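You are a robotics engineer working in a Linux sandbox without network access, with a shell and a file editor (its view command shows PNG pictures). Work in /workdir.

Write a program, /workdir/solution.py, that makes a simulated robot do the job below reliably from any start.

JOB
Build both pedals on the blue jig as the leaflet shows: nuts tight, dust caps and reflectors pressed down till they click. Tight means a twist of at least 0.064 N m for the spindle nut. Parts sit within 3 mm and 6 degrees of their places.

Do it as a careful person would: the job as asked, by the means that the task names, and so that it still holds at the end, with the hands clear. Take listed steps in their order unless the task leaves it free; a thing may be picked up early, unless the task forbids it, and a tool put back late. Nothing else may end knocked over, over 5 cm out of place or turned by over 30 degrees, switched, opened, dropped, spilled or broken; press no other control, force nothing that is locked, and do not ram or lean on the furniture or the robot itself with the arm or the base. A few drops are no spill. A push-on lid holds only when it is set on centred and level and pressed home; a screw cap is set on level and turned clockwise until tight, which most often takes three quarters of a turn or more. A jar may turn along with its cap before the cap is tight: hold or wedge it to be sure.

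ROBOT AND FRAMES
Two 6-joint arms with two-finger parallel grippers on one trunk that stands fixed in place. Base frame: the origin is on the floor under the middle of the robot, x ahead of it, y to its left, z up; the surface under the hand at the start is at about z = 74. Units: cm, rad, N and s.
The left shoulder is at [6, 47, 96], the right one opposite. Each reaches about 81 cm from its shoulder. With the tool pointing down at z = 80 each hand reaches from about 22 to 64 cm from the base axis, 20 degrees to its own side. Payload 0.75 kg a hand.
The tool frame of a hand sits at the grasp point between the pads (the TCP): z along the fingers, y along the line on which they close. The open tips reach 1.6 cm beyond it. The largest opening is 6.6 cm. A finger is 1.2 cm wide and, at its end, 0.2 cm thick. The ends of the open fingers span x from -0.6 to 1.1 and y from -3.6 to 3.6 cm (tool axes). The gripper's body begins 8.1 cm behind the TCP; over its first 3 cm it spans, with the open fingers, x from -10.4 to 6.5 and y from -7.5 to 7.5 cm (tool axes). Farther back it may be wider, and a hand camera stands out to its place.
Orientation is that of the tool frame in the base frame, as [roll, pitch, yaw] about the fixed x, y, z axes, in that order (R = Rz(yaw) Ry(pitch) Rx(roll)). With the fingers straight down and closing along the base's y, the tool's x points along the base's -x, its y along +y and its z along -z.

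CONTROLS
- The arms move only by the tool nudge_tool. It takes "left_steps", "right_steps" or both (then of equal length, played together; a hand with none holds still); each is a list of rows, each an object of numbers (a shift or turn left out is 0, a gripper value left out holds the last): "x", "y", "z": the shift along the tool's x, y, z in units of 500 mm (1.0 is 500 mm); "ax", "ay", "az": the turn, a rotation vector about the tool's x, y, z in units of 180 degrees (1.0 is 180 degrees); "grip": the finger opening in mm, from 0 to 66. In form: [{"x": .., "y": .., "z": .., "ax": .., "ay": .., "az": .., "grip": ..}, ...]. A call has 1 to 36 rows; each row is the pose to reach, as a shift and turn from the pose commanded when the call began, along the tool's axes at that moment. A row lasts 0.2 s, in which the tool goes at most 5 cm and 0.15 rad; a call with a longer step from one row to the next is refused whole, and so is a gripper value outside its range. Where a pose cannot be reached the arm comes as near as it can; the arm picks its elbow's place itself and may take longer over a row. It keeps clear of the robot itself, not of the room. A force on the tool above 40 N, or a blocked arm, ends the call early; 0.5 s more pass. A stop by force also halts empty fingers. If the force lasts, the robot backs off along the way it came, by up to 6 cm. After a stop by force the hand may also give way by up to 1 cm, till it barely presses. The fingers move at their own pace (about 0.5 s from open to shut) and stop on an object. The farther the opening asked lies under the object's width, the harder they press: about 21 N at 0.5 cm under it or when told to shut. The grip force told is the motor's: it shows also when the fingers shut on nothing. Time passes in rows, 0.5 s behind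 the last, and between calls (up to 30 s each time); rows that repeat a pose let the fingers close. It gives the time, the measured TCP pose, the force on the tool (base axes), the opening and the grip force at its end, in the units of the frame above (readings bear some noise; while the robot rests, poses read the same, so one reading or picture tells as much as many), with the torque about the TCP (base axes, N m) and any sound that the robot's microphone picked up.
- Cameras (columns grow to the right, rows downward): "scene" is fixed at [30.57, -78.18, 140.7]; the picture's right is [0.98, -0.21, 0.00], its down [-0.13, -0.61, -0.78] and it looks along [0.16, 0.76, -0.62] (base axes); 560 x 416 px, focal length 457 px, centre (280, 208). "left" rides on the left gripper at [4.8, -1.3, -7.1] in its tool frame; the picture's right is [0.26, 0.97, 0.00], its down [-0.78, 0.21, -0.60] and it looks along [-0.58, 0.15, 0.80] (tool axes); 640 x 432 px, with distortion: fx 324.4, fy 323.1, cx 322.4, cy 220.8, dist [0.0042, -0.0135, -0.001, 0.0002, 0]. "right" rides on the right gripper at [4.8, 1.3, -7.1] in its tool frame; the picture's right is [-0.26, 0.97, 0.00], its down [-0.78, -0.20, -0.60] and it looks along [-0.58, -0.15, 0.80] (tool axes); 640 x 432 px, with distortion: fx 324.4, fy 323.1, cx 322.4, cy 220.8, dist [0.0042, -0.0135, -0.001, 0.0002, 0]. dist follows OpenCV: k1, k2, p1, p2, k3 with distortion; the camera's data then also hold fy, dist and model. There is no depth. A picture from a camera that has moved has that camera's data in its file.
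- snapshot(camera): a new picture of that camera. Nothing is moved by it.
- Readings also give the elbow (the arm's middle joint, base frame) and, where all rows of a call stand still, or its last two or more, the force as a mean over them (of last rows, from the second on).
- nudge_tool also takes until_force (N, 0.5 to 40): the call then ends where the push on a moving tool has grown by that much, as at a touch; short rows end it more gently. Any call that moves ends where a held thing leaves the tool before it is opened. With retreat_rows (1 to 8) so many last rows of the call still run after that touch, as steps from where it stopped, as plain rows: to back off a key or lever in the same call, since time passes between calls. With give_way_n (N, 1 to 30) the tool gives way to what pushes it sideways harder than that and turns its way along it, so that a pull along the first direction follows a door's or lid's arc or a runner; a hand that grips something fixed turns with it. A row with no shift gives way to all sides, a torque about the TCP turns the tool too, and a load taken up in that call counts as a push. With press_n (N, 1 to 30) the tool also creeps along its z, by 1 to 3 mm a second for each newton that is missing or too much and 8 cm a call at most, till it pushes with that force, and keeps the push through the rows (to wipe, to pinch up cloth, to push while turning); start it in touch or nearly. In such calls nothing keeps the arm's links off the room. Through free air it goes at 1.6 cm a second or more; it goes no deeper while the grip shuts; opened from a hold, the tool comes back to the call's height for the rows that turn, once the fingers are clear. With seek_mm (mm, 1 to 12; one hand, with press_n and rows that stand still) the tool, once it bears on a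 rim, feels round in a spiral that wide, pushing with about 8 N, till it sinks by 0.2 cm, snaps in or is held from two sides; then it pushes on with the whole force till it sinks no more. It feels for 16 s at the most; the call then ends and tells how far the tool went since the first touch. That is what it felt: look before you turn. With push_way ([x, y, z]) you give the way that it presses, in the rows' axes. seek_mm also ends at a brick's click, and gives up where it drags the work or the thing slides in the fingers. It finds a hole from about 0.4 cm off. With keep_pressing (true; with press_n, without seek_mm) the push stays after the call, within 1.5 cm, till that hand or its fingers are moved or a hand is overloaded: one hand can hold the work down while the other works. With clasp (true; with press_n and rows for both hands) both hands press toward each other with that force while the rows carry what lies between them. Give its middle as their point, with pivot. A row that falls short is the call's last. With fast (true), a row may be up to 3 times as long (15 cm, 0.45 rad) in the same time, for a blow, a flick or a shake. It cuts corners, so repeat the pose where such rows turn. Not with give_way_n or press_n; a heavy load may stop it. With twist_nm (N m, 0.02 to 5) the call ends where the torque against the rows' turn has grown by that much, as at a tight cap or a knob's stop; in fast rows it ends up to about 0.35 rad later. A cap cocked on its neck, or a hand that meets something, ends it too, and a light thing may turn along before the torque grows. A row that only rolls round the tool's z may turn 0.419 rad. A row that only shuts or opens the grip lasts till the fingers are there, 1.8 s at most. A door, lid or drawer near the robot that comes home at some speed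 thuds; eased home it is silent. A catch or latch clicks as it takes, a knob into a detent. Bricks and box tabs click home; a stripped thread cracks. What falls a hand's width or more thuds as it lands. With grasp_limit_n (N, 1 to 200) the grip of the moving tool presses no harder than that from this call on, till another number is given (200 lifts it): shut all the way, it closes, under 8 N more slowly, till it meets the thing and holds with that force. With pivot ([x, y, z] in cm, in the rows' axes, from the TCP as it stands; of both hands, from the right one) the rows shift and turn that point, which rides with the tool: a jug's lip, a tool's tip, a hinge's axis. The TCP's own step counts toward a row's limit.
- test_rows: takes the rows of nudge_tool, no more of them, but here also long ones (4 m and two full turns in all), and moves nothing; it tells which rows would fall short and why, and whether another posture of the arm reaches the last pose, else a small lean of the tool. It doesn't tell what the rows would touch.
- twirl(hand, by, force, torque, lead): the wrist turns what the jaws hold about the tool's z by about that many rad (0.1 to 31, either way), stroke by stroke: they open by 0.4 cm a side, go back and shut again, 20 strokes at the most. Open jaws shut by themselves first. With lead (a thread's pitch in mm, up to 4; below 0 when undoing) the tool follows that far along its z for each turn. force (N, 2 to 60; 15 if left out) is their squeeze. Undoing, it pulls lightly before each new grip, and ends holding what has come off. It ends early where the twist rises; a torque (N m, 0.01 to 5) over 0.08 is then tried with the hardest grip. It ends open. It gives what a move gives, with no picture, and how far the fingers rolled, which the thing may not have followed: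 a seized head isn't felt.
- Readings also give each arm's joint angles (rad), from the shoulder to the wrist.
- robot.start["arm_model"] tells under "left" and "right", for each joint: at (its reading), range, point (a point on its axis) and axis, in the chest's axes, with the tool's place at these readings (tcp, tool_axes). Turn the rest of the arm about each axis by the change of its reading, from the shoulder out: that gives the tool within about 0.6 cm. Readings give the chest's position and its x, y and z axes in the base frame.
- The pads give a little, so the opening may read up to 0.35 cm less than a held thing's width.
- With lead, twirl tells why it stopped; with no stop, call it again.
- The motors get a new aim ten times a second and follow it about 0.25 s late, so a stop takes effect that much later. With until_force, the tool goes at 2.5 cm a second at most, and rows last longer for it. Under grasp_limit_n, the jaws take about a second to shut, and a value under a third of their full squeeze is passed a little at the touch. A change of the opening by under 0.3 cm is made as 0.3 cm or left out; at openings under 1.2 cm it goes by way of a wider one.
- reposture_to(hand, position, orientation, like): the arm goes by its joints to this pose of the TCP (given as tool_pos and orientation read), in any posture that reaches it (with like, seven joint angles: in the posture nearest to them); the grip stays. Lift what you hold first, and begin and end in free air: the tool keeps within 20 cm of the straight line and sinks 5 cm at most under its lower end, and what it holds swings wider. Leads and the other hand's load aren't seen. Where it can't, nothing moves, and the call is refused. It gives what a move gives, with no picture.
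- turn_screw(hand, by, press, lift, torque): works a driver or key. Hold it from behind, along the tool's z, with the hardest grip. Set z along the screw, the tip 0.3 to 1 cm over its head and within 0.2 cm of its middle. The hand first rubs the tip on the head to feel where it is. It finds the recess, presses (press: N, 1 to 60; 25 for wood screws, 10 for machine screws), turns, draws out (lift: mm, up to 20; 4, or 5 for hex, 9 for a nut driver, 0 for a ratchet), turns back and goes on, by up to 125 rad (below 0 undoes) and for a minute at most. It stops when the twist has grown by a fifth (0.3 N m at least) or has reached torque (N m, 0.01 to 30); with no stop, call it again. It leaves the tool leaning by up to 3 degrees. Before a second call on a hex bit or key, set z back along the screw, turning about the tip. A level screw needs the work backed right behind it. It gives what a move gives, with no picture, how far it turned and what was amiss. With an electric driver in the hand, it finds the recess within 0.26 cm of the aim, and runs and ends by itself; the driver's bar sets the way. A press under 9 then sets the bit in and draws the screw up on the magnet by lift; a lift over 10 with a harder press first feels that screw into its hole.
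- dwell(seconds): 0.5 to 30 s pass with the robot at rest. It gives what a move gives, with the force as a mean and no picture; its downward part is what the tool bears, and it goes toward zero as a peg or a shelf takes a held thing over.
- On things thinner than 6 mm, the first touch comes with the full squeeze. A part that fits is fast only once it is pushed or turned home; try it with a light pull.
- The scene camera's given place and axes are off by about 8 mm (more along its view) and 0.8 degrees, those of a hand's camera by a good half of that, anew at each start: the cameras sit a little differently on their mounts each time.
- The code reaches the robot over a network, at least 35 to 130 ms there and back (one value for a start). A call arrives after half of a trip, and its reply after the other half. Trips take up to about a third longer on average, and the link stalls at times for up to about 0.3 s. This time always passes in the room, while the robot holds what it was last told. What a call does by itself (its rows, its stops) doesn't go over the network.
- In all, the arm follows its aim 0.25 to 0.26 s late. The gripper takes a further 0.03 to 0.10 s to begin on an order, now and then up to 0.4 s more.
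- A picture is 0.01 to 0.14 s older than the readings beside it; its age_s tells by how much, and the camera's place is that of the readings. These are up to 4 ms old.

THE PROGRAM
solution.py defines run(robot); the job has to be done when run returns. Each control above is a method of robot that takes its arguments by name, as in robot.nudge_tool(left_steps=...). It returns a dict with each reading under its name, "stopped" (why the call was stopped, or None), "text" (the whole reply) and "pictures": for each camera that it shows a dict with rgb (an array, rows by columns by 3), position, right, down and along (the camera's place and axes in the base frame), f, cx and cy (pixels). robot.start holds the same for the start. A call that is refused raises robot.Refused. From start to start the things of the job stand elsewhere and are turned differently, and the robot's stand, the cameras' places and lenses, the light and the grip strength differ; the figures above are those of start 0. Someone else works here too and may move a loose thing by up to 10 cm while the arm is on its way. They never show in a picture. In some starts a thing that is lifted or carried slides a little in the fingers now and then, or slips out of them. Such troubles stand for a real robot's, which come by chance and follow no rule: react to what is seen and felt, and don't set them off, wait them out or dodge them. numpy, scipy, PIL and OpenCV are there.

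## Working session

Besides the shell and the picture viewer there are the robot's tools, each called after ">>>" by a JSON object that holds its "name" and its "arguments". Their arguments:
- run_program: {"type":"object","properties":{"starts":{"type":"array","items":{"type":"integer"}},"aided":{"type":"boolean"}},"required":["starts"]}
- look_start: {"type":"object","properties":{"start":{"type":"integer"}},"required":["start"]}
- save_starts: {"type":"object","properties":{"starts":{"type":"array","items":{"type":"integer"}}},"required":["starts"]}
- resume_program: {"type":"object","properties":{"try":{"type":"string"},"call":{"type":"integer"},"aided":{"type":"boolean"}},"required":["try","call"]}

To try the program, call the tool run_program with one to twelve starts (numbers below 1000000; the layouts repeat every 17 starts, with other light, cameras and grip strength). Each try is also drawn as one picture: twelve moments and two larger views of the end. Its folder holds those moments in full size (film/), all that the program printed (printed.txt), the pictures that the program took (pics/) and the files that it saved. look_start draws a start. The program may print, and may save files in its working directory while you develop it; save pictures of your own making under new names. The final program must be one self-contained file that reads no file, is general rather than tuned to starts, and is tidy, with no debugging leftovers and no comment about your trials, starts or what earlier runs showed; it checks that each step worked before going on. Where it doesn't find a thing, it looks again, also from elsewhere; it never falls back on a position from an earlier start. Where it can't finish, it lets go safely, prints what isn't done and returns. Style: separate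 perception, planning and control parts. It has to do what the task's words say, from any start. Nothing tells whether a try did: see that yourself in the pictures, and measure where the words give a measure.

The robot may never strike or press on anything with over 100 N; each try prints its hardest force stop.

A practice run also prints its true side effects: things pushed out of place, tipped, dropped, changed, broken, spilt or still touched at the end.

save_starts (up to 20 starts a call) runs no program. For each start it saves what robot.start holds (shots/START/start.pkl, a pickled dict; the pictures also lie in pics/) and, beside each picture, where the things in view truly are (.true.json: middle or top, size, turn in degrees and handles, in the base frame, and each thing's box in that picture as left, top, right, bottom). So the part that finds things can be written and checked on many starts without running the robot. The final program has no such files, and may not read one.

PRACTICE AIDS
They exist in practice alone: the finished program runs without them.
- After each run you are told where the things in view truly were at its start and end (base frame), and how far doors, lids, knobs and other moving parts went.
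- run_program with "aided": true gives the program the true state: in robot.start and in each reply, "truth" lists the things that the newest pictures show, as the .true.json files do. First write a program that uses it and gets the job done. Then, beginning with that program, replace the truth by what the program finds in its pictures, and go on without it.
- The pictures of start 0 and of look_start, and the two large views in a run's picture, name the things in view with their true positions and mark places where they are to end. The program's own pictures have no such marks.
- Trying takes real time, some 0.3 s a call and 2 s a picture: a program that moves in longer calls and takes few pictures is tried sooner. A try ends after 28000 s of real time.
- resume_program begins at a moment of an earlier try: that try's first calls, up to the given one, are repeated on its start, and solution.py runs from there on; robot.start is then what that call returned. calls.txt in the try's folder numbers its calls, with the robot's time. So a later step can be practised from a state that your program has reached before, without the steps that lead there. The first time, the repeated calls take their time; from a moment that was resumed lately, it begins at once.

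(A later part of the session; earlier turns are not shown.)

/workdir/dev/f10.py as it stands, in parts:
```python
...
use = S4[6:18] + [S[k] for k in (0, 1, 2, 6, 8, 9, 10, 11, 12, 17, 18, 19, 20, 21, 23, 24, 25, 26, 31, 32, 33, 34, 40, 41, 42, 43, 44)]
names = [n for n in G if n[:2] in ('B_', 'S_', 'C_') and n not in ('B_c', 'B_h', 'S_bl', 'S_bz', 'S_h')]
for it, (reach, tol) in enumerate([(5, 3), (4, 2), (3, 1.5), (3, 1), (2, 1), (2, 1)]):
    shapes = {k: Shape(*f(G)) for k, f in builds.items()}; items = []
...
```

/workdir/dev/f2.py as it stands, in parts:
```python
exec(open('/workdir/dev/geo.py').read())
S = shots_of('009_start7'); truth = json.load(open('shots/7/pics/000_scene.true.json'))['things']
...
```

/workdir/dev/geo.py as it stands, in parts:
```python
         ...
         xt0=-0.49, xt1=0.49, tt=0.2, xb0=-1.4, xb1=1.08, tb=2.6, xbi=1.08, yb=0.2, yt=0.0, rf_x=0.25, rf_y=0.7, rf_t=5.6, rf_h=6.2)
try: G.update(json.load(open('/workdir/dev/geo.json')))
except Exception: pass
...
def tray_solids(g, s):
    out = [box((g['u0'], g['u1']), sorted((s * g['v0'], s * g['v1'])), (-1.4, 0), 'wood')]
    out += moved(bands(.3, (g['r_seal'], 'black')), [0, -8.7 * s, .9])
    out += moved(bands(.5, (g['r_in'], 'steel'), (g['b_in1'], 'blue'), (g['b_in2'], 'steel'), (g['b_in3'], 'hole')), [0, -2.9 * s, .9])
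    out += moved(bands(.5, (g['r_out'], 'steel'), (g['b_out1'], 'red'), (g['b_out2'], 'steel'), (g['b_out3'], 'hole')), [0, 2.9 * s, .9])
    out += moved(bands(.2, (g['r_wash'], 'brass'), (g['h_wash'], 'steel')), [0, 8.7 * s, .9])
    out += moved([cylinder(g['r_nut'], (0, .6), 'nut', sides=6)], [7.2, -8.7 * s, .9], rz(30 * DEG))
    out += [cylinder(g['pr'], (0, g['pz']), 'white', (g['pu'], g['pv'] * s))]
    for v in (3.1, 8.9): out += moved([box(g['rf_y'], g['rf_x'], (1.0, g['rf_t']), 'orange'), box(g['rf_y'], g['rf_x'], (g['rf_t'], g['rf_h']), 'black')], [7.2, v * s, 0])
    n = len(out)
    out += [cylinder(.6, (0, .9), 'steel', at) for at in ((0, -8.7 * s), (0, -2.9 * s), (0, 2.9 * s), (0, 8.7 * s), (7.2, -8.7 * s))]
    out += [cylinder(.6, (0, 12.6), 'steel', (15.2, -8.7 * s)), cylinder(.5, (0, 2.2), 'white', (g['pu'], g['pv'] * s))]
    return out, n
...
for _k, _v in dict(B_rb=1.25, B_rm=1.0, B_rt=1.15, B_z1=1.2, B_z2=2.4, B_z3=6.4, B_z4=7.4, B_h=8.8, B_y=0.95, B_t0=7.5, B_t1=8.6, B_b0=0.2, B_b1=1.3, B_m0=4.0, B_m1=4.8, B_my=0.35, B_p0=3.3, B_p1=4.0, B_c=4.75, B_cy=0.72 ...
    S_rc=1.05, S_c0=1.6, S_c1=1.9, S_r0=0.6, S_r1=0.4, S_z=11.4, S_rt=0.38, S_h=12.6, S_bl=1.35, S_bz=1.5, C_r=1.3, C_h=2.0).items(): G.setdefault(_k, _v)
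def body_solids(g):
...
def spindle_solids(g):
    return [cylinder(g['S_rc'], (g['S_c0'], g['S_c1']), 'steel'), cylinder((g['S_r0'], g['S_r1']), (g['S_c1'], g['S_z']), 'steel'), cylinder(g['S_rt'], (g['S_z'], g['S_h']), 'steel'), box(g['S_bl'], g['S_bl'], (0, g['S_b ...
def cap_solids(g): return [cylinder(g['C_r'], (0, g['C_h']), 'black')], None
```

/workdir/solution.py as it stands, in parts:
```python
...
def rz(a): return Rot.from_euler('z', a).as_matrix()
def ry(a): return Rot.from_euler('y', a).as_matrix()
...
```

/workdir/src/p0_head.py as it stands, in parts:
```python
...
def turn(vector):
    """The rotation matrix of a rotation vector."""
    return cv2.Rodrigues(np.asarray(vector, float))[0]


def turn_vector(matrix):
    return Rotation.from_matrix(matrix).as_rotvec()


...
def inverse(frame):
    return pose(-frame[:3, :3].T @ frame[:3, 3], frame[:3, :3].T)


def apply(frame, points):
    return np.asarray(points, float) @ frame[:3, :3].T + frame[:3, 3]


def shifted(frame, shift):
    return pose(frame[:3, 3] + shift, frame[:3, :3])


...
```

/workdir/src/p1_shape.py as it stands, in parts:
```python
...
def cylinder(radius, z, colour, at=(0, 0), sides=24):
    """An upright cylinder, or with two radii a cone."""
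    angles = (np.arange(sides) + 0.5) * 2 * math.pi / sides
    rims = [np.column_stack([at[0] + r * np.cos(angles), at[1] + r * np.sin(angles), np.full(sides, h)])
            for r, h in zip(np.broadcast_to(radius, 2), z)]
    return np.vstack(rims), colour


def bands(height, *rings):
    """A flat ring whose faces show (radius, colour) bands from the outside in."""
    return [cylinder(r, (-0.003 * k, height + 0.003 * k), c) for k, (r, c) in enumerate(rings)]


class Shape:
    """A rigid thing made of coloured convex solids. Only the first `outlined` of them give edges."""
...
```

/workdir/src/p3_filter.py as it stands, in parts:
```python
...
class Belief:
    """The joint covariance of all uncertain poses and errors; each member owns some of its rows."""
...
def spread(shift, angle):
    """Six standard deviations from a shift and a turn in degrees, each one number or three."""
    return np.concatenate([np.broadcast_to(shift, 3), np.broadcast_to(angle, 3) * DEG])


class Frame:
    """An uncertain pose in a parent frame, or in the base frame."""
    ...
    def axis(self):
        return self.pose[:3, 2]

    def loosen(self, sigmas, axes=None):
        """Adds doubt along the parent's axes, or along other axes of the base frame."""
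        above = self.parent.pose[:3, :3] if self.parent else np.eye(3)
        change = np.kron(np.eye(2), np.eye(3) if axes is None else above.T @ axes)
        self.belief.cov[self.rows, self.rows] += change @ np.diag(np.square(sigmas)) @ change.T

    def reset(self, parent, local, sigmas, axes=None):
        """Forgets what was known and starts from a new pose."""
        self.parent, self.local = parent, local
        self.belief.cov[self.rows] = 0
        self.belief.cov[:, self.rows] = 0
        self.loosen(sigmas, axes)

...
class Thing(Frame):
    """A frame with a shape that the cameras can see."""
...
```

View /workdir/tmp/a.png

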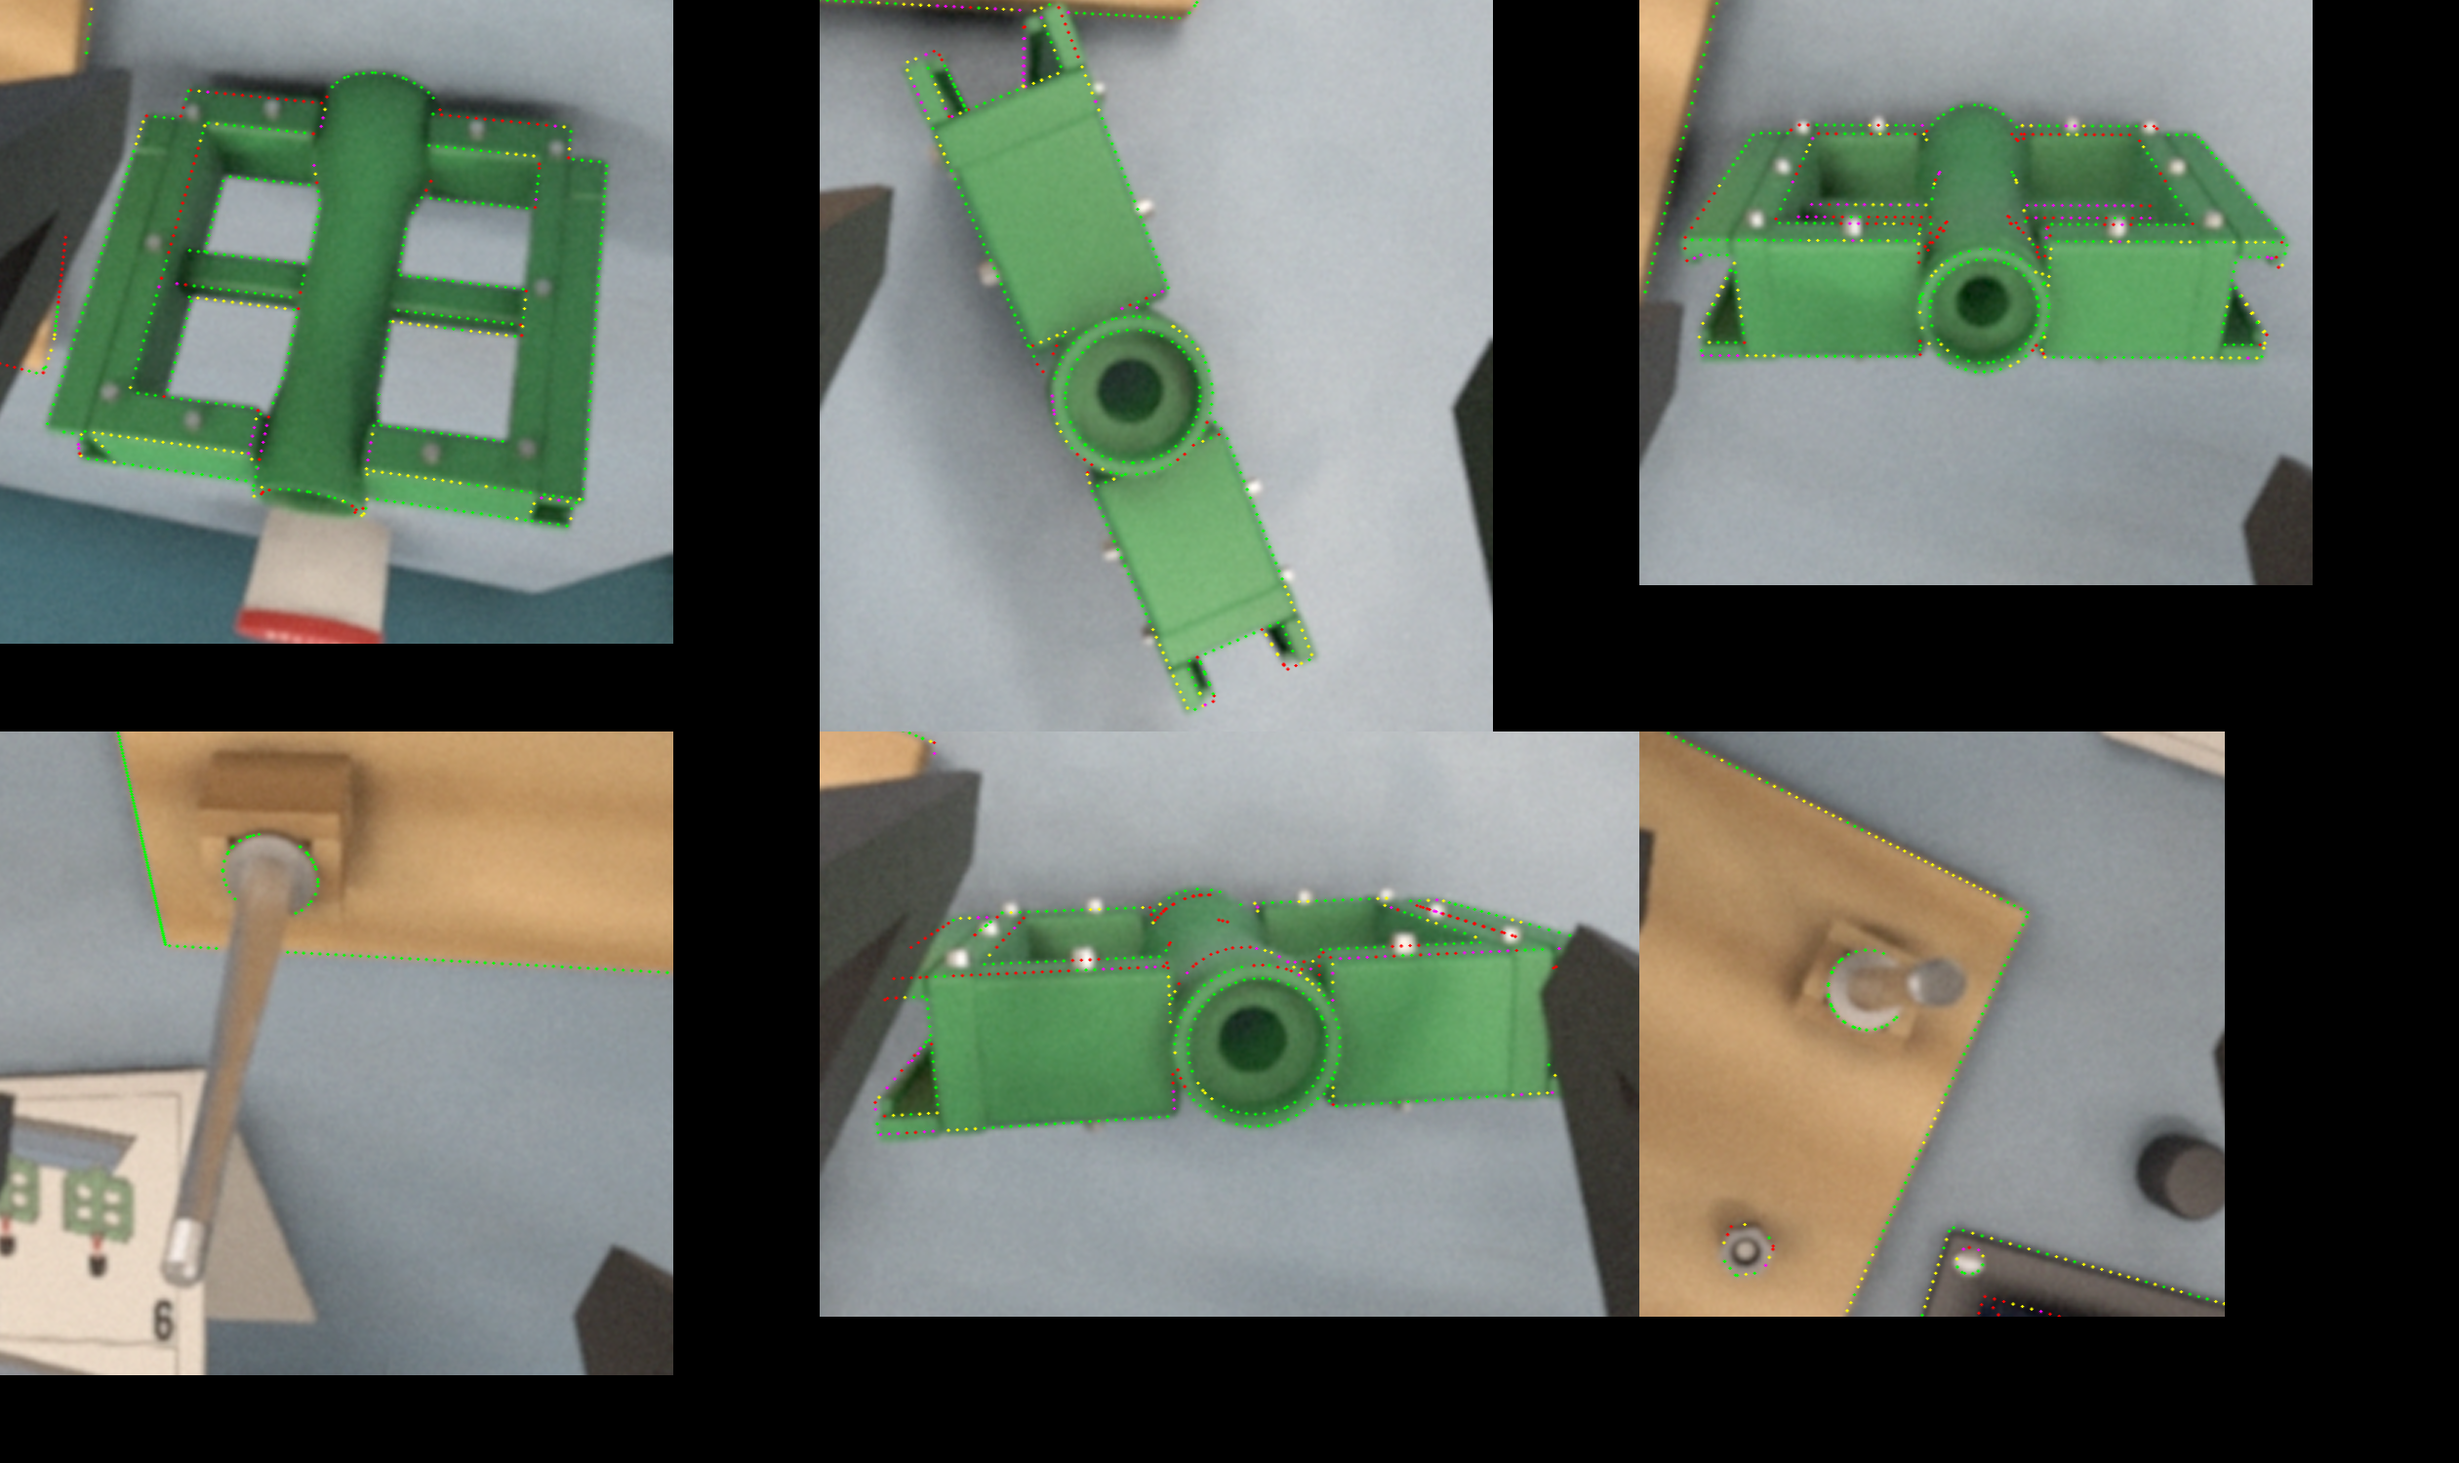

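```bash
cd /workdir; python - <<'E'
import json
s=open('dev/geo.py').read()
s=s.replace("out += [cylinder(.6, (0, 12.6), 'steel', (15.2, -8.7 * s)), cylinder(.5,","out += [cylinder(.5,")
s=s.replace("C_r=1.3,","C_r=1.3, C_r1=1.2,").replace("cylinder(g['C_r'], (0, g['C_h']), 'black')","cylinder((g['C_r'], g['C_r1']), (0, g['C_h']), 'black')")
s=s.replace("cylinder(g['S_rc'], (g['S_c0'], g['S_c1']), 'steel'), cylinder((g['S_r0'], g['S_r1']), (g['S_c1'],","cylinder(g['S_rc'], (g['S_c1'] - .2, g['S_c1']), 'steel'), cylinder((g['S_r0'], g['S_r1']), (g['S_c1'],")
open('dev/geo.py','w').write(s)
g=json.load(open('dev/geo.json')); g.update(S_r0=.6,S_r1=.37,S_c1=2.3,C_h=2.0,B_lip=.15); json.dump(g,open('dev/geo.json','w'))
s=open('dev/f10.py').read()
s=s.replace("if n[:2] in ('B_', 'S_', 'C_') and n not in (","if n[:2] in ('S_', 'C_') and n not in ('C_h', 'S_c0', ").replace("[(5, 3), (4, 2), (3, 1.5), (3, 1), (2, 1), (2, 1)]","[(4, 2), (3, 1.5), (2, 1), (2, 1)]")
open('dev/f10.py','w').write(s)
E
python dev/f10.py | tail -1; python - <<'E'
import pickle
s=pickle.load(open('/workdir/shots/7/start.pkl','rb'))
print({k:v for k,v in s['pictures']['left'].items() if k!='rgb'}); print({k:v for k,v in s.items() if k not in('pictures','text','arm_model','truth')})
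E
cat > src/p2_things.py <<'E'
TABLE = 74.0
TRAY_HEIGHT = 1.4
JIG_TOP = 3.1
SOCKET_Y = 6.8
PEG_HEIGHT = 0.9
SPINDLE_LENGTH = 12.6
BODY_HEIGHT = 8.8
FRAME_TOP = 8.31
CHANNEL_X = 4.3
REFLECTOR_LENGTH = 6.2
CAP_HEIGHT = 2.0
FINGER_TIP = 1.6

# Where the left tray holds its parts, from the middle of its row of rings; the right one mirrors it.
TRAY_PLACES = {'spindle': (15.2, -8.7, 0), 'seal': (0, -8.7, PEG_HEIGHT), 'inner bearing': (0, -2.9, PEG_HEIGHT),
               'outer bearing': (0, 2.9, PEG_HEIGHT), 'washer': (0, 8.7, PEG_HEIGHT), 'nut': (7.2, -8.7, PEG_HEIGHT),
               'reflector 1': (7.2, 3.1, 0), 'reflector 2': (7.2, 8.9, 0)}


def tray_shape(side):
    solids = [box((-3.47, 19.42), (-12.34 * side, 12.56 * side), (-TRAY_HEIGHT, 0), 'wood'),
              cylinder(1.7, (0, 0.37), 'white', (15.26, 4.32 * side)),
              cylinder(0.5, (0, 2.4), 'white', (15.26, 4.32 * side), 8)]
    for name, (x, y, z) in TRAY_PLACES.items():
        y *= side
        if z:
            solids.append(cylinder(0.6, (0, z - 0.01), 'steel', (x, y), 8))
        else:
            half_x, half_y, top = (1.3, 1.4, 1.5) if name == 'spindle' else (1.1, 0.7, 1.4)
            solids.append(box((x - half_x, x + half_x), (y - half_y, y + half_y), (0, top), 'wood'))
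    return Shape(solids, outlined=2)


def jig_shape():
    solids = [box(3.59, 10.81, (0, 0.5), 'plate'), box(1.83, 9.2, (0.5, JIG_TOP), 'jig')]
    for end in (-1, 1):
        solids.append(box(0.77, (end * SOCKET_Y - 0.89, end * SOCKET_Y + 0.89), (1, JIG_TOP + 0.003), 'socket'))
        solids += [cylinder(0.44, (0.1, 0.56), 'screw', (x, end * 10.01), 12) for x in (-2.81, 2.81)]
    return Shape(solids)


def body_shape():
    """The pedal body, with its barrel along z and its channels at the ends of x."""
    solids = [cylinder(1.28, (0, 1.55), 'green'), cylinder((1.28, 0.91), (1.55, 2.6), 'green'),
              cylinder(0.91, (2.6, 6.4), 'green'), cylinder((0.91, 1.03), (6.4, 7.25), 'green'),
              cylinder(1.03, (7.25, BODY_HEIGHT), 'green'), cylinder(0.87, (8.3, BODY_HEIGHT + 0.003), 'bore')]
    for end in (-1, 1):
        for x, y, z in (((1.03, 4), 0.99, (7.48, FRAME_TOP)), ((1.03, 4), 0.99, (0.69, 1.47)),
                        ((0.9, 3.5), 0.28, (4.11, 4.87)), ((3.45, 4), 0.99, (1.47, 7.48)),
                        ((4, 4.75), 0.75, (1.45, 2)), ((4, 4.75), (0.75, 0.99), (1.45, FRAME_TOP)),
                        ((4, 4.75), (-0.75, -0.99), (1.45, FRAME_TOP)), ((4.6, 4.75), (0.56, 0.75), (2, FRAME_TOP)),
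                        ((4.6, 4.75), (-0.56, -0.75), (2, FRAME_TOP))):
            solids.append(box(end * np.array(x), y, z, 'green'))
    return Shape(solids)


def finger_shape(side):
    """One finger in the tool's axes, with the gap shut; its wedge gives edges and its root only hides."""
    wedge = [(x, y, FINGER_TIP) for x in (-0.17, 0.82) for y in (0, 0.18)]
    wedge += [(-1.79, 0.44, -3), (-1.79, 2.18, -3), (1.32, 0.44, -3), (1.74, 2.18, -3)]
    root = [(-1.6, 0.42, -2.4), (1.6, 0.42, -2.4), (-1.6, 2.0, -2.4), (1.7, 2.1, -2.4), (2.6, 0.5, -3.2),
            (2.7, 2.9, -3.2), (0, 3.4, -4), (2.7, 0.8, -8), (2.7, 3.6, -8), (-3.4, 0.8, -8), (-3.4, 3.6, -8)]
    return Shape([(np.array(points) * [1, side, 1], 'finger') for points in (wedge, root)], outlined=1)


SHAPES = {
    'spindle': Shape([cylinder(1.06, (2.0, 2.25), 'steel'), cylinder((0.6, 0.37), (2.25, 11.4), 'steel'),
                      cylinder(0.37, (11.4, SPINDLE_LENGTH), 'steel'), box(0.68, 0.8, (0, 2.0), 'steel')], outlined=3),
    'seal': Shape(bands(0.3, (1.08, 'black'))),
    'inner bearing': Shape(bands(0.5, (1.07, 'steel'), (0.93, 'blue'), (0.73, 'steel'), (0.59, 'hole'))),
    'outer bearing': Shape(bands(0.5, (0.83, 'steel'), (0.68, 'red'), (0.53, 'steel'), (0.39, 'hole'))),
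    'washer': Shape(bands(0.2, (0.8, 'brass'), (0.38, 'steel'))),
    'nut': Shape([cylinder(0.74, (0, 0.6), 'nut', sides=6)]),
    'cap': Shape([cylinder((1.3, 1.22), (0, CAP_HEIGHT), 'black')]),
    'reflector': Shape([box(0.21, 0.64, (0, 5.6), 'orange'), box(0.22, 0.66, (5.6, REFLECTOR_LENGTH), 'black')]),
    'body': body_shape()}


E
cat > src/p5_hand.py <<'E'
# ======================================================================================
# Perception: where the hands truly are
# ======================================================================================

class Kinematics:
    """An arm's joints and its tool pose, from the shoulder. side is 1 on the left and -1 on the right."""

    UPPER, FORE, HAND = np.array([5.955, 0, 30]), 30.0, 19.973
    LOW = np.array([-2.9, -1.75, 0.42, -2.95, 0.1, -2.98])
    HIGH = np.array([2.9, 1.19, 3.0, 2.95, 2.12, 2.98])

    def __init__(self, side):
        self.sign = -side

    def forward(self, q):
        """The tool's pose, and a point on each joint's axis with that axis."""
        waist = rz(self.sign * q[0])
        elbow = waist @ ry(q[1]) @ self.UPPER
        forearm = waist @ ry(q[1] + q[2])
        wrist = elbow + self.FORE * forearm[:, 2]
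        rolled = forearm @ rz(self.sign * q[3])
        axes = rolled @ ry(q[4]) @ rz(self.sign * q[5])
        points = np.array([0 * EZ, 0 * EZ, elbow, wrist, wrist, wrist])
        lines = np.array([self.sign * EZ, waist[:, 1], waist[:, 1], self.sign * forearm[:, 2], rolled[:, 1],
                          self.sign * axes[:, 2]])
        return pose(wrist + self.HAND * axes[:, 2], axes), points, lines

    def jacobian(self, q, offset=(0, 0, 0)):
        """Shift and turn per joint of a point that rides on the tool."""
        tool, points, lines = self.forward(q)
        return np.vstack([np.cross(lines, apply(tool, offset) - points).T, lines.T])

    def solve(self, tool):
        """The joint angles, elbow up, that bring the tool to a pose or stretch the arm toward it."""
        wrist = tool[:3, 3] - self.HAND * tool[:3, 2]
        upper, crank = math.hypot(*self.UPPER), math.atan2(self.UPPER[0], self.UPPER[2])
        bend = math.acos(min(1, max(-1, (wrist @ wrist - upper ** 2 - self.FORE ** 2) / (2 * upper * self.FORE))))
        waist = math.atan2(wrist[1], wrist[0])
        lean = math.atan2(math.hypot(*wrist[:2]), wrist[2])
        lean -= math.atan2(self.FORE * math.sin(bend), upper + self.FORE * math.cos(bend))
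        m = (rz(waist) @ ry(lean + bend)).T @ tool[:3, :3]
        return np.array([self.sign * waist, lean - crank, bend + crank, self.sign * math.atan2(m[1, 2], m[0, 2]),
                         math.acos(min(1, max(-1, m[2, 2]))), self.sign * math.atan2(m[2, 1], -m[2, 0])])

    def allows(self, q):
        return bool(np.all(q > self.LOW) and np.all(q < self.HIGH))


class Links:
    """The joints' readings with their unknown offsets, as a frame of the belief."""

    def __init__(self, base, kinematics):
        self.base, self.kinematics = base, kinematics
        self.reading, self.offsets = np.zeros(6), np.zeros(6)
        self.rows = base.belief.add(self, np.array([0.8, 0.8, 0.8, 2.0, 1.5, 4.0]) * DEG)

    def correct(self, delta):
        self.offsets = self.offsets + delta

    def placed(self, delta):
        above, jacobian = self.base.placed(delta)
        tool, points, lines = self.kinematics.forward(self.reading + self.offsets + delta[self.rows])
        lines = lines @ above[:3, :3].T
        jacobian[:, self.rows] = np.vstack([np.cross(apply(above, points), lines).T, lines.T])
        return above @ tool, jacobian

    @property
    def pose(self):
        return self.base.pose @ self.kinematics.forward(self.reading + self.offsets)[0]


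def camera_pose(picture):
    axes = np.column_stack([picture['right'], picture['down'], picture['along']])
    return pose(picture['position'], Rotation.from_matrix(axes).as_matrix())


class Hand:
    """The true tool, fingers and camera of one arm, as the readings and the pictures tell them."""

    SLACK = spread(0.05, 0.12)

    def __init__(self, belief, name, start):
        self.name, self.side = name, 1 if name == 'left' else -1
        self.kinematics = Kinematics(self.side)
        self.shoulder = np.array(start['arm_model'][name]['point'][1]) + start['chest position']
        self.links = Links(Frame(belief, None, pose(self.shoulder), spread(0.4, 0.4)), self.kinematics)
        self.flange = Frame(belief, self.links, pose(), spread(0.1, 0.2))
        self.tool = Frame(belief, self.flange, pose(), self.SLACK)
        self.mount = inverse(self._reading(start)) @ camera_pose(start['pictures'][name])
        self.camera = Frame(belief, self.tool, self.mount, spread(0.4, 0.4))
        self.fingers = [Thing(belief, 'finger', finger_shape(s), self.tool, pose(), spread(0, 0)) for s in (-1, 1)]
        self.read_pose, self.gap, self.squeeze, self.force = self._reading(start), 0.0, 0.0, np.zeros(3)
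        self.read(start)

    def _reading(self, reply):
        return pose(reply[self.name + '_tool_pos'], Rotation.from_euler('xyz', reply[self.name + '_orientation']).as_matrix())

    def read(self, reply):
        self.gap, self.squeeze = reply[self.name + '_finger_gap'], reply[self.name + '_gripper_force']
        self.force = np.array(reply[self.name + '_ft_force'], float)
        for finger, s in zip(self.fingers, (-1, 1)):
            finger.reset(self.tool, pose(EY * s * self.gap / 2), spread([0, 0.02, 0], 0))
        self.moved_to(self._reading(reply))

    def moved_to(self, reading):
        """Takes a new reading; what the last pictures told about the slack fades with the way gone."""
        way = np.linalg.norm(reading[:3, 3] - self.read_pose[:3, 3]) / 25 + 0.002
        way += np.linalg.norm(turn_vector(reading[:3, :3] @ self.read_pose[:3, :3].T))
        keep, tool = math.exp(-way), self.tool
        tool.local = pose(keep * tool.local[:3, 3], turn(keep * turn_vector(tool.local[:3, :3])))
        tool.belief.cov[tool.rows] *= keep
        tool.belief.cov[:, tool.rows] *= keep
        tool.loosen(self.SLACK * math.sqrt(1 - keep ** 2))
        self.read_pose = reading
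        self.links.reading = self.kinematics.solve(shifted(reading, -self.shoulder))

    @property
    def joints(self):
        return self.links.reading

    def joints_for(self, tool):
        """The readings at which the true tool has a pose."""
        local = inverse(self.links.base.pose) @ tool @ inverse(self.flange.local @ self.tool.local)
        return self.kinematics.solve(local) - self.links.offsets

    def tool_at(self, joints):
        local = self.kinematics.forward(joints + self.links.offsets)[0]
        return self.links.base.pose @ local @ self.flange.local @ self.tool.local

    def reaches(self, tool):
        return self.kinematics.allows(self.joints_for(tool))


E
cat > src/p7_arm.py <<'E'
# ======================================================================================
# Control: moving one soft arm
# ======================================================================================

def blend(start, end, share):
    """The pose that lies a share of the way from start to end."""
    rotation = turn(share * turn_vector(end[:3, :3] @ start[:3, :3].T)) @ start[:3, :3]
    return pose(start[:3, 3] + share * (end[:3, 3] - start[:3, 3]), rotation)


def steps_between(start, end, shift, angle):
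    far = np.linalg.norm(end[:3, 3] - start[:3, 3]) / shift
    return max(1, math.ceil(max(far, np.linalg.norm(turn_vector(end[:3, :3] @ start[:3, :3].T)) / angle)))


class Arm:
    """Moves a hand. Every joint trails its command by its sag and friction, so the command leads it by that much."""

    STIFFNESS = np.array([43.0, 265.0, 227.0, 78.0, 37.0, 10.4])

    def __init__(self, robot, hand):
        self.robot, self.hand, self.kinematics = robot, hand, hand.kinematics
        self.command = hand.read_pose
        self.lead = np.zeros(6)
        self.heading = np.zeros(6)
        self.learned = {-1: np.zeros(6), 1: np.zeros(6)}
        self.reply = {}

    def _band(self, q, heading):
        """The lead at which each joint starts to move in its heading; for a heading of 0, its sag."""
        _, points, lines = self.kinematics.forward(q)
        centres = np.array([points[2] / 2, (points[2] + points[3]) / 2, points[3] + 8 * self.kinematics.sign * lines[5]])
        shoulder = np.sum(np.cross(centres, -EZ) @ lines[1]) * 0.088
        elbow = np.sum(np.cross(centres[1:] - points[2], -EZ) @ lines[2]) * 0.088
        sag = np.array([0, -4.5 - 1.9 * shoulder, -2 * elbow, 0, -2, 0]) / 1000
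        friction = np.array([2, 3.5 + abs(shoulder), 9, 3.5, 5, 3.5]) / 1000
        ahead, back = (1 + heading) / 2, (1 - heading) / 2
        return sag + heading * friction + ahead * self.learned[1] + back * self.learned[-1]

    def _send(self, commands, grip, options):
        """Plays joint commands as rows; tells whether the call ran to its end."""
        poses = [self.command]
        for q in commands:
            last, target = poses[-1], shifted(self.kinematics.forward(q)[0], self.hand.shoulder)
            count = steps_between(last, target, 4.8, 0.145)
            poses += [blend(last, target, (k + 1) / count) for k in range(count)]
        for first in range(1, len(poses), 36):
            rows = []
            for target in poses[first:first + 36]:
                local = inverse(self.command) @ target
                values = np.concatenate([local[:3, 3] / 50, turn_vector(local[:3, :3]) / math.pi])
                rows.append(dict(zip(('x', 'y', 'z', 'ax', 'ay', 'az'), map(float, values))))
                if grip is not None:
                    rows[-1]['grip'] = float(np.clip(10 * grip, 0, 66))
            self.reply = self.robot.nudge_tool(**{self.hand.name + '_steps': rows}, **options)
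            self.hand.read(self.reply)
            self.command = target
            if self.reply['stopped'] or any('out of reach' in key for key in self.reply):
                self._take_up_command()
                return False
        return True

    def _take_up_command(self):
        """After a call that ended early the command is unknown, so it is set anew where the arm stands."""
        self.heading = np.zeros(6)
        self.lead = self._band(self.hand.joints, self.heading)
        self.swing_command(self.hand.joints + self.lead)

    def swing_command(self, q):
        target = shifted(self.kinematics.forward(q)[0], self.hand.shoulder)
        self.reply = self.robot.reposture_to(
            hand=self.hand.name, position=target[:3, 3].tolist(), like=np.insert(q, 2, 0.0).tolist(),
            orientation=Rotation.from_matrix(target[:3, :3]).as_euler('xyz').tolist())
        self.hand.read(self.reply)
        self.command = target

    def follow(self, path, grip=None, rest=1, free=True, **options):
        """Takes the joints through a path of readings; in free air it learns from where they end."""
        start = previous = self.hand.joints
        commands = []
        for q in path:
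            moving = np.abs(q - previous) > 2e-4
            self.heading = np.where(moving, np.sign(q - previous), self.heading)
            self.lead = np.where(moving, self._band(q, self.heading), self.lead)
            commands.append(q + self.lead)
            previous = q
        done = self._send(commands + commands[-1:] * rest, grip, options)
        if done:
            self.lead = commands[-1] - self.hand.joints
            if free:
                miss = np.clip(self.lead - self._band(previous, self.heading), -0.01, 0.01) * moving
                slid = (self.hand.joints - start) * self.heading > 0.002
                for way in (-1, 1):
                    self.learned[way] += np.where(self.heading == way, miss * np.where(slid, 0.5, 0.3), 0)
        return done

    def line(self, target, step=2.5):
        """Joint readings along the straight way of the true tool to a pose."""
        start = self.hand.tool.pose
        count = steps_between(start, target, step, step * 0.045)
        return [self.hand.joints_for(blend(start, target, (k + 1) / count)) for k in range(count)]

    def move(self, target, step=2.5, **options):
        return self.follow(self.line(target, step), **options)

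    def grip(self, opening, rows=1, **options):
        """Opens or shuts the fingers while the arm keeps its command."""
        return self._send([self.kinematics.solve(shifted(self.command, -self.hand.shoulder))] * rows, opening, options)

    def trim(self, target, point, tolerances):
        """One small step that brings a point of the tool nearer to its target. Joints that would
        have to turn back through their friction are left alone where the others can do the work."""
        now, q = self.hand.tool.pose, self.hand.joints
        error = np.concatenate([apply(target, point) - apply(now, point), turn_vector(target[:3, :3] @ now[:3, :3].T)])
        jacobian, best = self.kinematics.jacobian(q, point) / tolerances[:, None], None
        for active in itertools.product((0.0, 1.0), repeat=6):
            columns = jacobian * active
            step = np.linalg.solve(columns.T @ columns + np.eye(6) / 0.03 ** 2, columns.T @ (error / tolerances))
            risk = np.where(step * self.heading < 0, 0.0025, 0.0008) * active
            cost = np.sum((error / tolerances - columns @ step) ** 2) + np.sum((jacobian * risk) ** 2)
            if best is None or cost < best[0]:
                best = cost, step
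        return self.follow([q + best[1]], rest=2)


E
cat > dev/rec.py <<'E'


# ---- development only ----
import pickle, time
class Recorder:
    def __init__(s, robot): s.r, s.start, s.Refused, s.log = robot, robot.start, robot.Refused, [('start', {}, robot.start)]
    def __getattr__(s, name):
        def call(**kw):
            out = getattr(s.r, name)(**kw); s.log.append((name, kw, out)); return out
        return call
    def save(s): pickle.dump(s.log, open('rec.pkl', 'wb'))
np.set_printoptions(suppress=True, precision=3, linewidth=200)
def tool_axes(azimuth, tilt, roll=math.pi): return rz(azimuth) @ ry(math.pi - tilt) @ rz(roll)
E
cat > dev/x8.py <<'E'
def run(robot):
    robot = Recorder(robot); rng = np.random.default_rng(0); out = []
    try:
        for name in ('left', 'right'):
            h = Hand(Belief(), name, robot.start); a = Arm(robot, h); s = h.side
            for p in ([54, 7 * s, 88], [54, 2 * s, 86], [42, 8 * s, 82]):
                p = np.array(p, float); az = math.atan2(p[1] - h.shoulder[1], p[0] - 6) + 20 * DEG * s
                T = pose(p, tool_axes(az, 33 * DEG))
                if abs(h.joints[5]) < 1.5: a.swing_command(h.joints_for(shifted(T, [0, 0, 10])))
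                for rep in range(4):
                    T2 = shifted(T, rng.normal(size=3) * .3)
                    a.move(shifted(T2, np.r_[rng.normal(size=2), 4])); a.move(shifted(T2, [0, 0, 1.5]), step=1.2); errs = []
                    def rec(T): errs.append((h.tool.position - T[:3, 3]) @ rz(az - 20 * DEG * s) * 10)
                    rec(shifted(T2, [0, 0, 1.5])); a.move(T2, step=.7, rest=2); rec(T2)
                    for k in range(4):
                        a.trim(T2, [0, 0, 1.2], spread([.03, .03, .15], 1.0)); rec(T2)
                    T3 = shifted(pose(h.tool.position, h.tool.pose[:3, :3]), [0, 0, -.4]); a.move(T3, step=.2, rest=2); rec(T3)
                    print(name[0], ' | '.join(' '.join('%5.1f' % v for v in e) for e in errs)); out.append(errs)
                print('   learned', (a.learned[-1] * 1e3).round(1), (a.learned[1] * 1e3).round(1), h.joints.round(2))
            a.move(pose([35, 30 * s, 100], T[:3, :3]))
        print(np.sqrt(np.mean(np.square(out), 0)))
    finally: robot.save()
E
cat src/p*.py dev/rec.py dev/x8.py > solution.py
```

```text
{'S_rc': (1.05, 0.01), 'S_c1': (2.36, 0.02), 'S_r0': (0.6, 0.02), 'S_r1': (0.27, 0.02), 'S_z': (11.41, 0.12), 'S_rt': (0.37, 0.01), 'C_r': (1.26, 0.01), 'C_r1': (1.21, 0.01)}
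{'position': array([ 27.5 ,  13.08, 113.35]), 'right': array([-0.2528,  0.9674,  0.0136]), 'down': array([0.7818, 0.1959, 0.5919]), 'along': array([ 0.57  ,  0.1602, -0.8059]), 'f': 324.4, 'cx': 322.4, 'cy': 220.8, 'fy': 323.1, 'dist': array([ 0.0042, -0.0135, -0.001 ,  0.0002,  0.    ]), 'model': 'radial', 'age_s': 0.036}
{'stopped': None, 'clock': 0.0, 'left_tool_pos': [32.28, 14.5, 106.26], 'left_orientation': [3.128, -0.009, 3.138], 'left_ft_force': [-0.8, -0.2, -0.4], 'left_torque': [-0.02, 0.02, 0.0], 'left_finger_gap': 6.59, 'left_gripper_force': 0.0, 'left_joint angles': [0.892, 0.215, 0.0, 1.283, 0.0, 1.66, 0.887], 'left_elbow': [13.71, 37.5, 123.99], 'right_tool_pos': [33.57, -10.7, 100.31], 'right_orientation': [-3.129, -0.01, -3.138], 'right_ft_force': [0.1, 0.0, -0.5], 'right_torque': [0.01, 0.01, -0.01], 'right_finger_gap': 6.59, 'right_gripper_force': 0.0, 'right_joint angles': [0.922, 0.354, 0.0, 1.276, 0.002, 1.529, 0.916], 'right_elbow': [15.68, -34.31, 122.08], 'chest position': [0.02, -0.01, 96.0], 'chest axes': [[1.0, -0.0002, 0.0], [0.0002, 1.0, 0.0], [0.0, 0.0, 1.0]]}
```

>>> {"name": "run_program", "arguments": {"starts": [7], "aided": true}}

```text
start 7: the program ran to its end; ended at 270 s after 196 calls; force stops 0; side effects: none; picture: runs/010_start7/film.png
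truly, at the start (base frame, cm): pedal spindle middle [63.8, 16.9, 81.7], turned -97.0 degrees; dust seal middle [48.7, 18.7, 76.4], turned -97.0 degrees; inner bearing middle [49.4, 24.5, 76.5], turned -97.0 degrees; pedal body middle [50.5, 46.3, 78.4], turned -74.0 degrees; outer bearing middle [50.1, 30.3, 76.5], turned -97.0 degrees; spindle washer middle [50.8, 36.0, 76.4], turned -97.0 degrees; pedal spindle middle [65.9, -14.3, 81.7], turned -91.0 degrees; dust seal middle [50.7, -14.1, 76.4], turned -91.0 degrees; inner bearing middle [50.6, -19.9, 76.5], turned -91.0 degrees; pedal body middle [55.3, -40.2, 78.4], turned 56.0 degrees; outer bearing middle [50.5, -25.7, 76.5], turned -91.0 degrees; spindle washer middle [50.5, -31.5, 76.4], turned -91.0 degrees; spindle nut middle [55.9, 17.9, 76.6], turned -97.0 degrees; dust cap middle [40.9, 16.4, 75.0], turned -35.0 degrees; pedal reflector middle [57.3, 29.6, 78.5], turned -97.0 degrees; pedal reflector middle [58.0, 35.4, 78.5], turned -97.0 degrees
truly, at the end (base frame, cm): pedal spindle middle [63.8, 16.9, 81.7], turned -97.0 degrees; dust seal middle [48.7, 18.7, 76.4], turned -97.0 degrees; inner bearing middle [49.4, 24.5, 76.5], turned -97.0 degrees; pedal body middle [50.5, 46.3, 78.4], turned -74.0 degrees; outer bearing middle [50.1, 30.3, 76.5], turned -97.0 degrees; spindle washer middle [50.8, 36.0, 76.4], turned -97.0 degrees; pedal spindle middle [65.9, -14.3, 81.7], turned -91.0 degrees; dust seal middle [50.7, -14.1, 76.4], turned -91.0 degrees; inner bearing middle [50.6, -19.9, 76.5], turned -91.0 degrees; pedal body middle [55.3, -40.2, 78.4], turned 56.0 degrees; outer bearing middle [50.5, -25.7, 76.5], turned -91.0 degrees; spindle washer middle [50.5, -31.5, 76.4], turned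 -91.0 degrees; spindle nut middle [55.9, 17.9, 76.6], turned -97.0 degrees; dust cap middle [40.9, 16.4, 75.0], turned -35.0 degrees; pedal reflector middle [57.3, 29.6, 78.5], turned -97.0 degrees; pedal reflector middle [58.0, 35.4, 78.5], turned -97.0 degrees
4   0.1  -0.4 |   0.1   0.2  -0.8 |  -0.3  -0.5  -1.7 |  -0.1  -0.0  -0.6
l  -0.2   0.4  -1.2 |  -1.2   0.5   0.0 |  -1.0   0.5  -1.4 |  -0.9  -1.0  -1.7 |  -0.9  -1.0  -1.8 |  -1.1  -0.9  -2.0 |  -0.6   0.3  -0.7
   learned [-2.  -4.3 -0.6 -0.7  2.9 -5.5] [-0.8  3.5 -6.3 -0.4  1.6 -0.7] [ 0.91  0.55  1.76 -0.65  0.37 -2.17]
r   0.8  -1.7   1.3 |  -0.1  -0.9  -0.2 |  -0.8   1.6  -2.5 |  -0.7  -0.2  -2.5 |  -0.7   1.0  -3.0 |  -0.2  -0.1  -2.1 |  -2.0  -0.1  -1.6
r  -0.7   1.1  -0.3 |  -0.6   0.9   0.1 |  -0.6  -0.1  -1.2 |  -0.4   0.5  -1.7 |  -0.3   0.3  -1.9 |  -0.4   0.4  -2.2 |  -0.3  -0.2  -0.7
r   0.2   0.0  -0.8 |  -1.2   0.1  -1.0 |  -0.2  -0.3  -1.0 |   0.6  -0.2  -1.2 |  -0.3   0.5  -0.1 |  -0.4   0.5   0.1 |  -1.8  -0.2  -2.3
r   1.5   1.9   3.7 |   0.4   2.0  -0.1 |  -0.9  -0.6  -3.4 |   0.7  -0.1   1.8 |   0.8  -0.3   2.0 |  -0.1  -0.6  -0.1 |  -1.0  -0.4  -1.1
   learned [-0.2 -4.7  5.3 -0.2  5.  -2.2] [-2.1  3.3 -5.7 -4.6 -8.5 -1.8] [ 0.77  0.69  1.26 -0.38  0.67 -2.48]
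r  -0.5   0.0   0.2 |  -0.2  -0.9  -2.0 |   0.9   0.1   0.9 |   4.1   0.8   5.6 |   1.5   1.1   2.5 |   1.3   1.0   2.7 |  -2.1   0.1  -6.4
r   0.5  -0.2   0.8 |  -0.7  -0.3  -3.5 |  -0.9  -0.3  -2.6 |  -0.8  -0.3  -1.9 |  -0.5  -1.0  -0.1 |   0.8   0.8   2.2 |  -0.4  -0.2  -3.6
r   0.3   0.4  -0.7 |  -0.3   0.4   0.4 |  -0.8  -0.0  -2.2 |   0.0  -0.5  -3.5 |  -1.1  -0.1   1.3 |  -1.0  -0.1  -0.3 |   0.2  -0.3   0.6
r  -0.1  -1.6  -0.5 |  -0.1   0.3   0.5 |  -0.3   0.3  -0.0 |  -0.5  -0.0  -0.5 |  -0.6   0.1  -0.7 |  -1.0   0.3  -2.5 |   0.8   0.2   2.5
   learned [-0.9 -4.4  1.   1.3  1.8 -3.8] [-0.7  2.6 -5.  -1.   0.1 -4.3] [ 0.82  0.89  0.95 -0.31  0.79 -2.57]
r   0.4  -0.7  -0.0 |   0.3   0.7  -0.6 |  -1.2   0.6  -2.2 |  -1.3   0.6  -2.5 |   0.8  -0.6  -1.0 |   0.3   0.6  -1.8 |  -0.3   0.3  -0.4
r   2.4  -1.2   0.9 |  -0.9  -0.7   0.4 |  -1.1   0.1  -1.7 |  -0.3  -0.3  -1.6 |  -0.4  -0.3  -1.8 |  -0.4  -0.3  -1.9 |  -0.8   0.4  -0.9
r  -0.1   1.5   2.4 |  -1.1   1.3  -1.9 |  -0.6  -0.4  -1.5 |  -0.6  -0.0  -1.6 |  -0.4  -0.0  -1.6 |  -0.6  -0.0  -1.7 |  -0.2  -0.1   1.6
r  -0.3   0.4   0.4 |   0.4  -0.2   0.7 |   0.8  -1.0   0.7 |   0.8  -0.6  -0.5 |  -0.8   0.5  -2.0 |   0.2   0.2  -2.5 |   0.5  -0.1  -1.1
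   learned [-1.6 -1.5  1.6 12.1  6.8  2.2] [ -1.4   3.2  -7.4  -3.5  -3.6 -15. ] [ 0.92  0.56  1.75 -0.67  0.38 -2.13]
[[1.091 1.211 1.44 ]
 [0.869 0.988 1.736]
 [0.846 0.59  1.636]
 [1.037 0.463 1.98 ]
 [0.653 0.55  1.641]
 [0.68  0.584 1.761]
 [0.934 0.402 2.028]]
```

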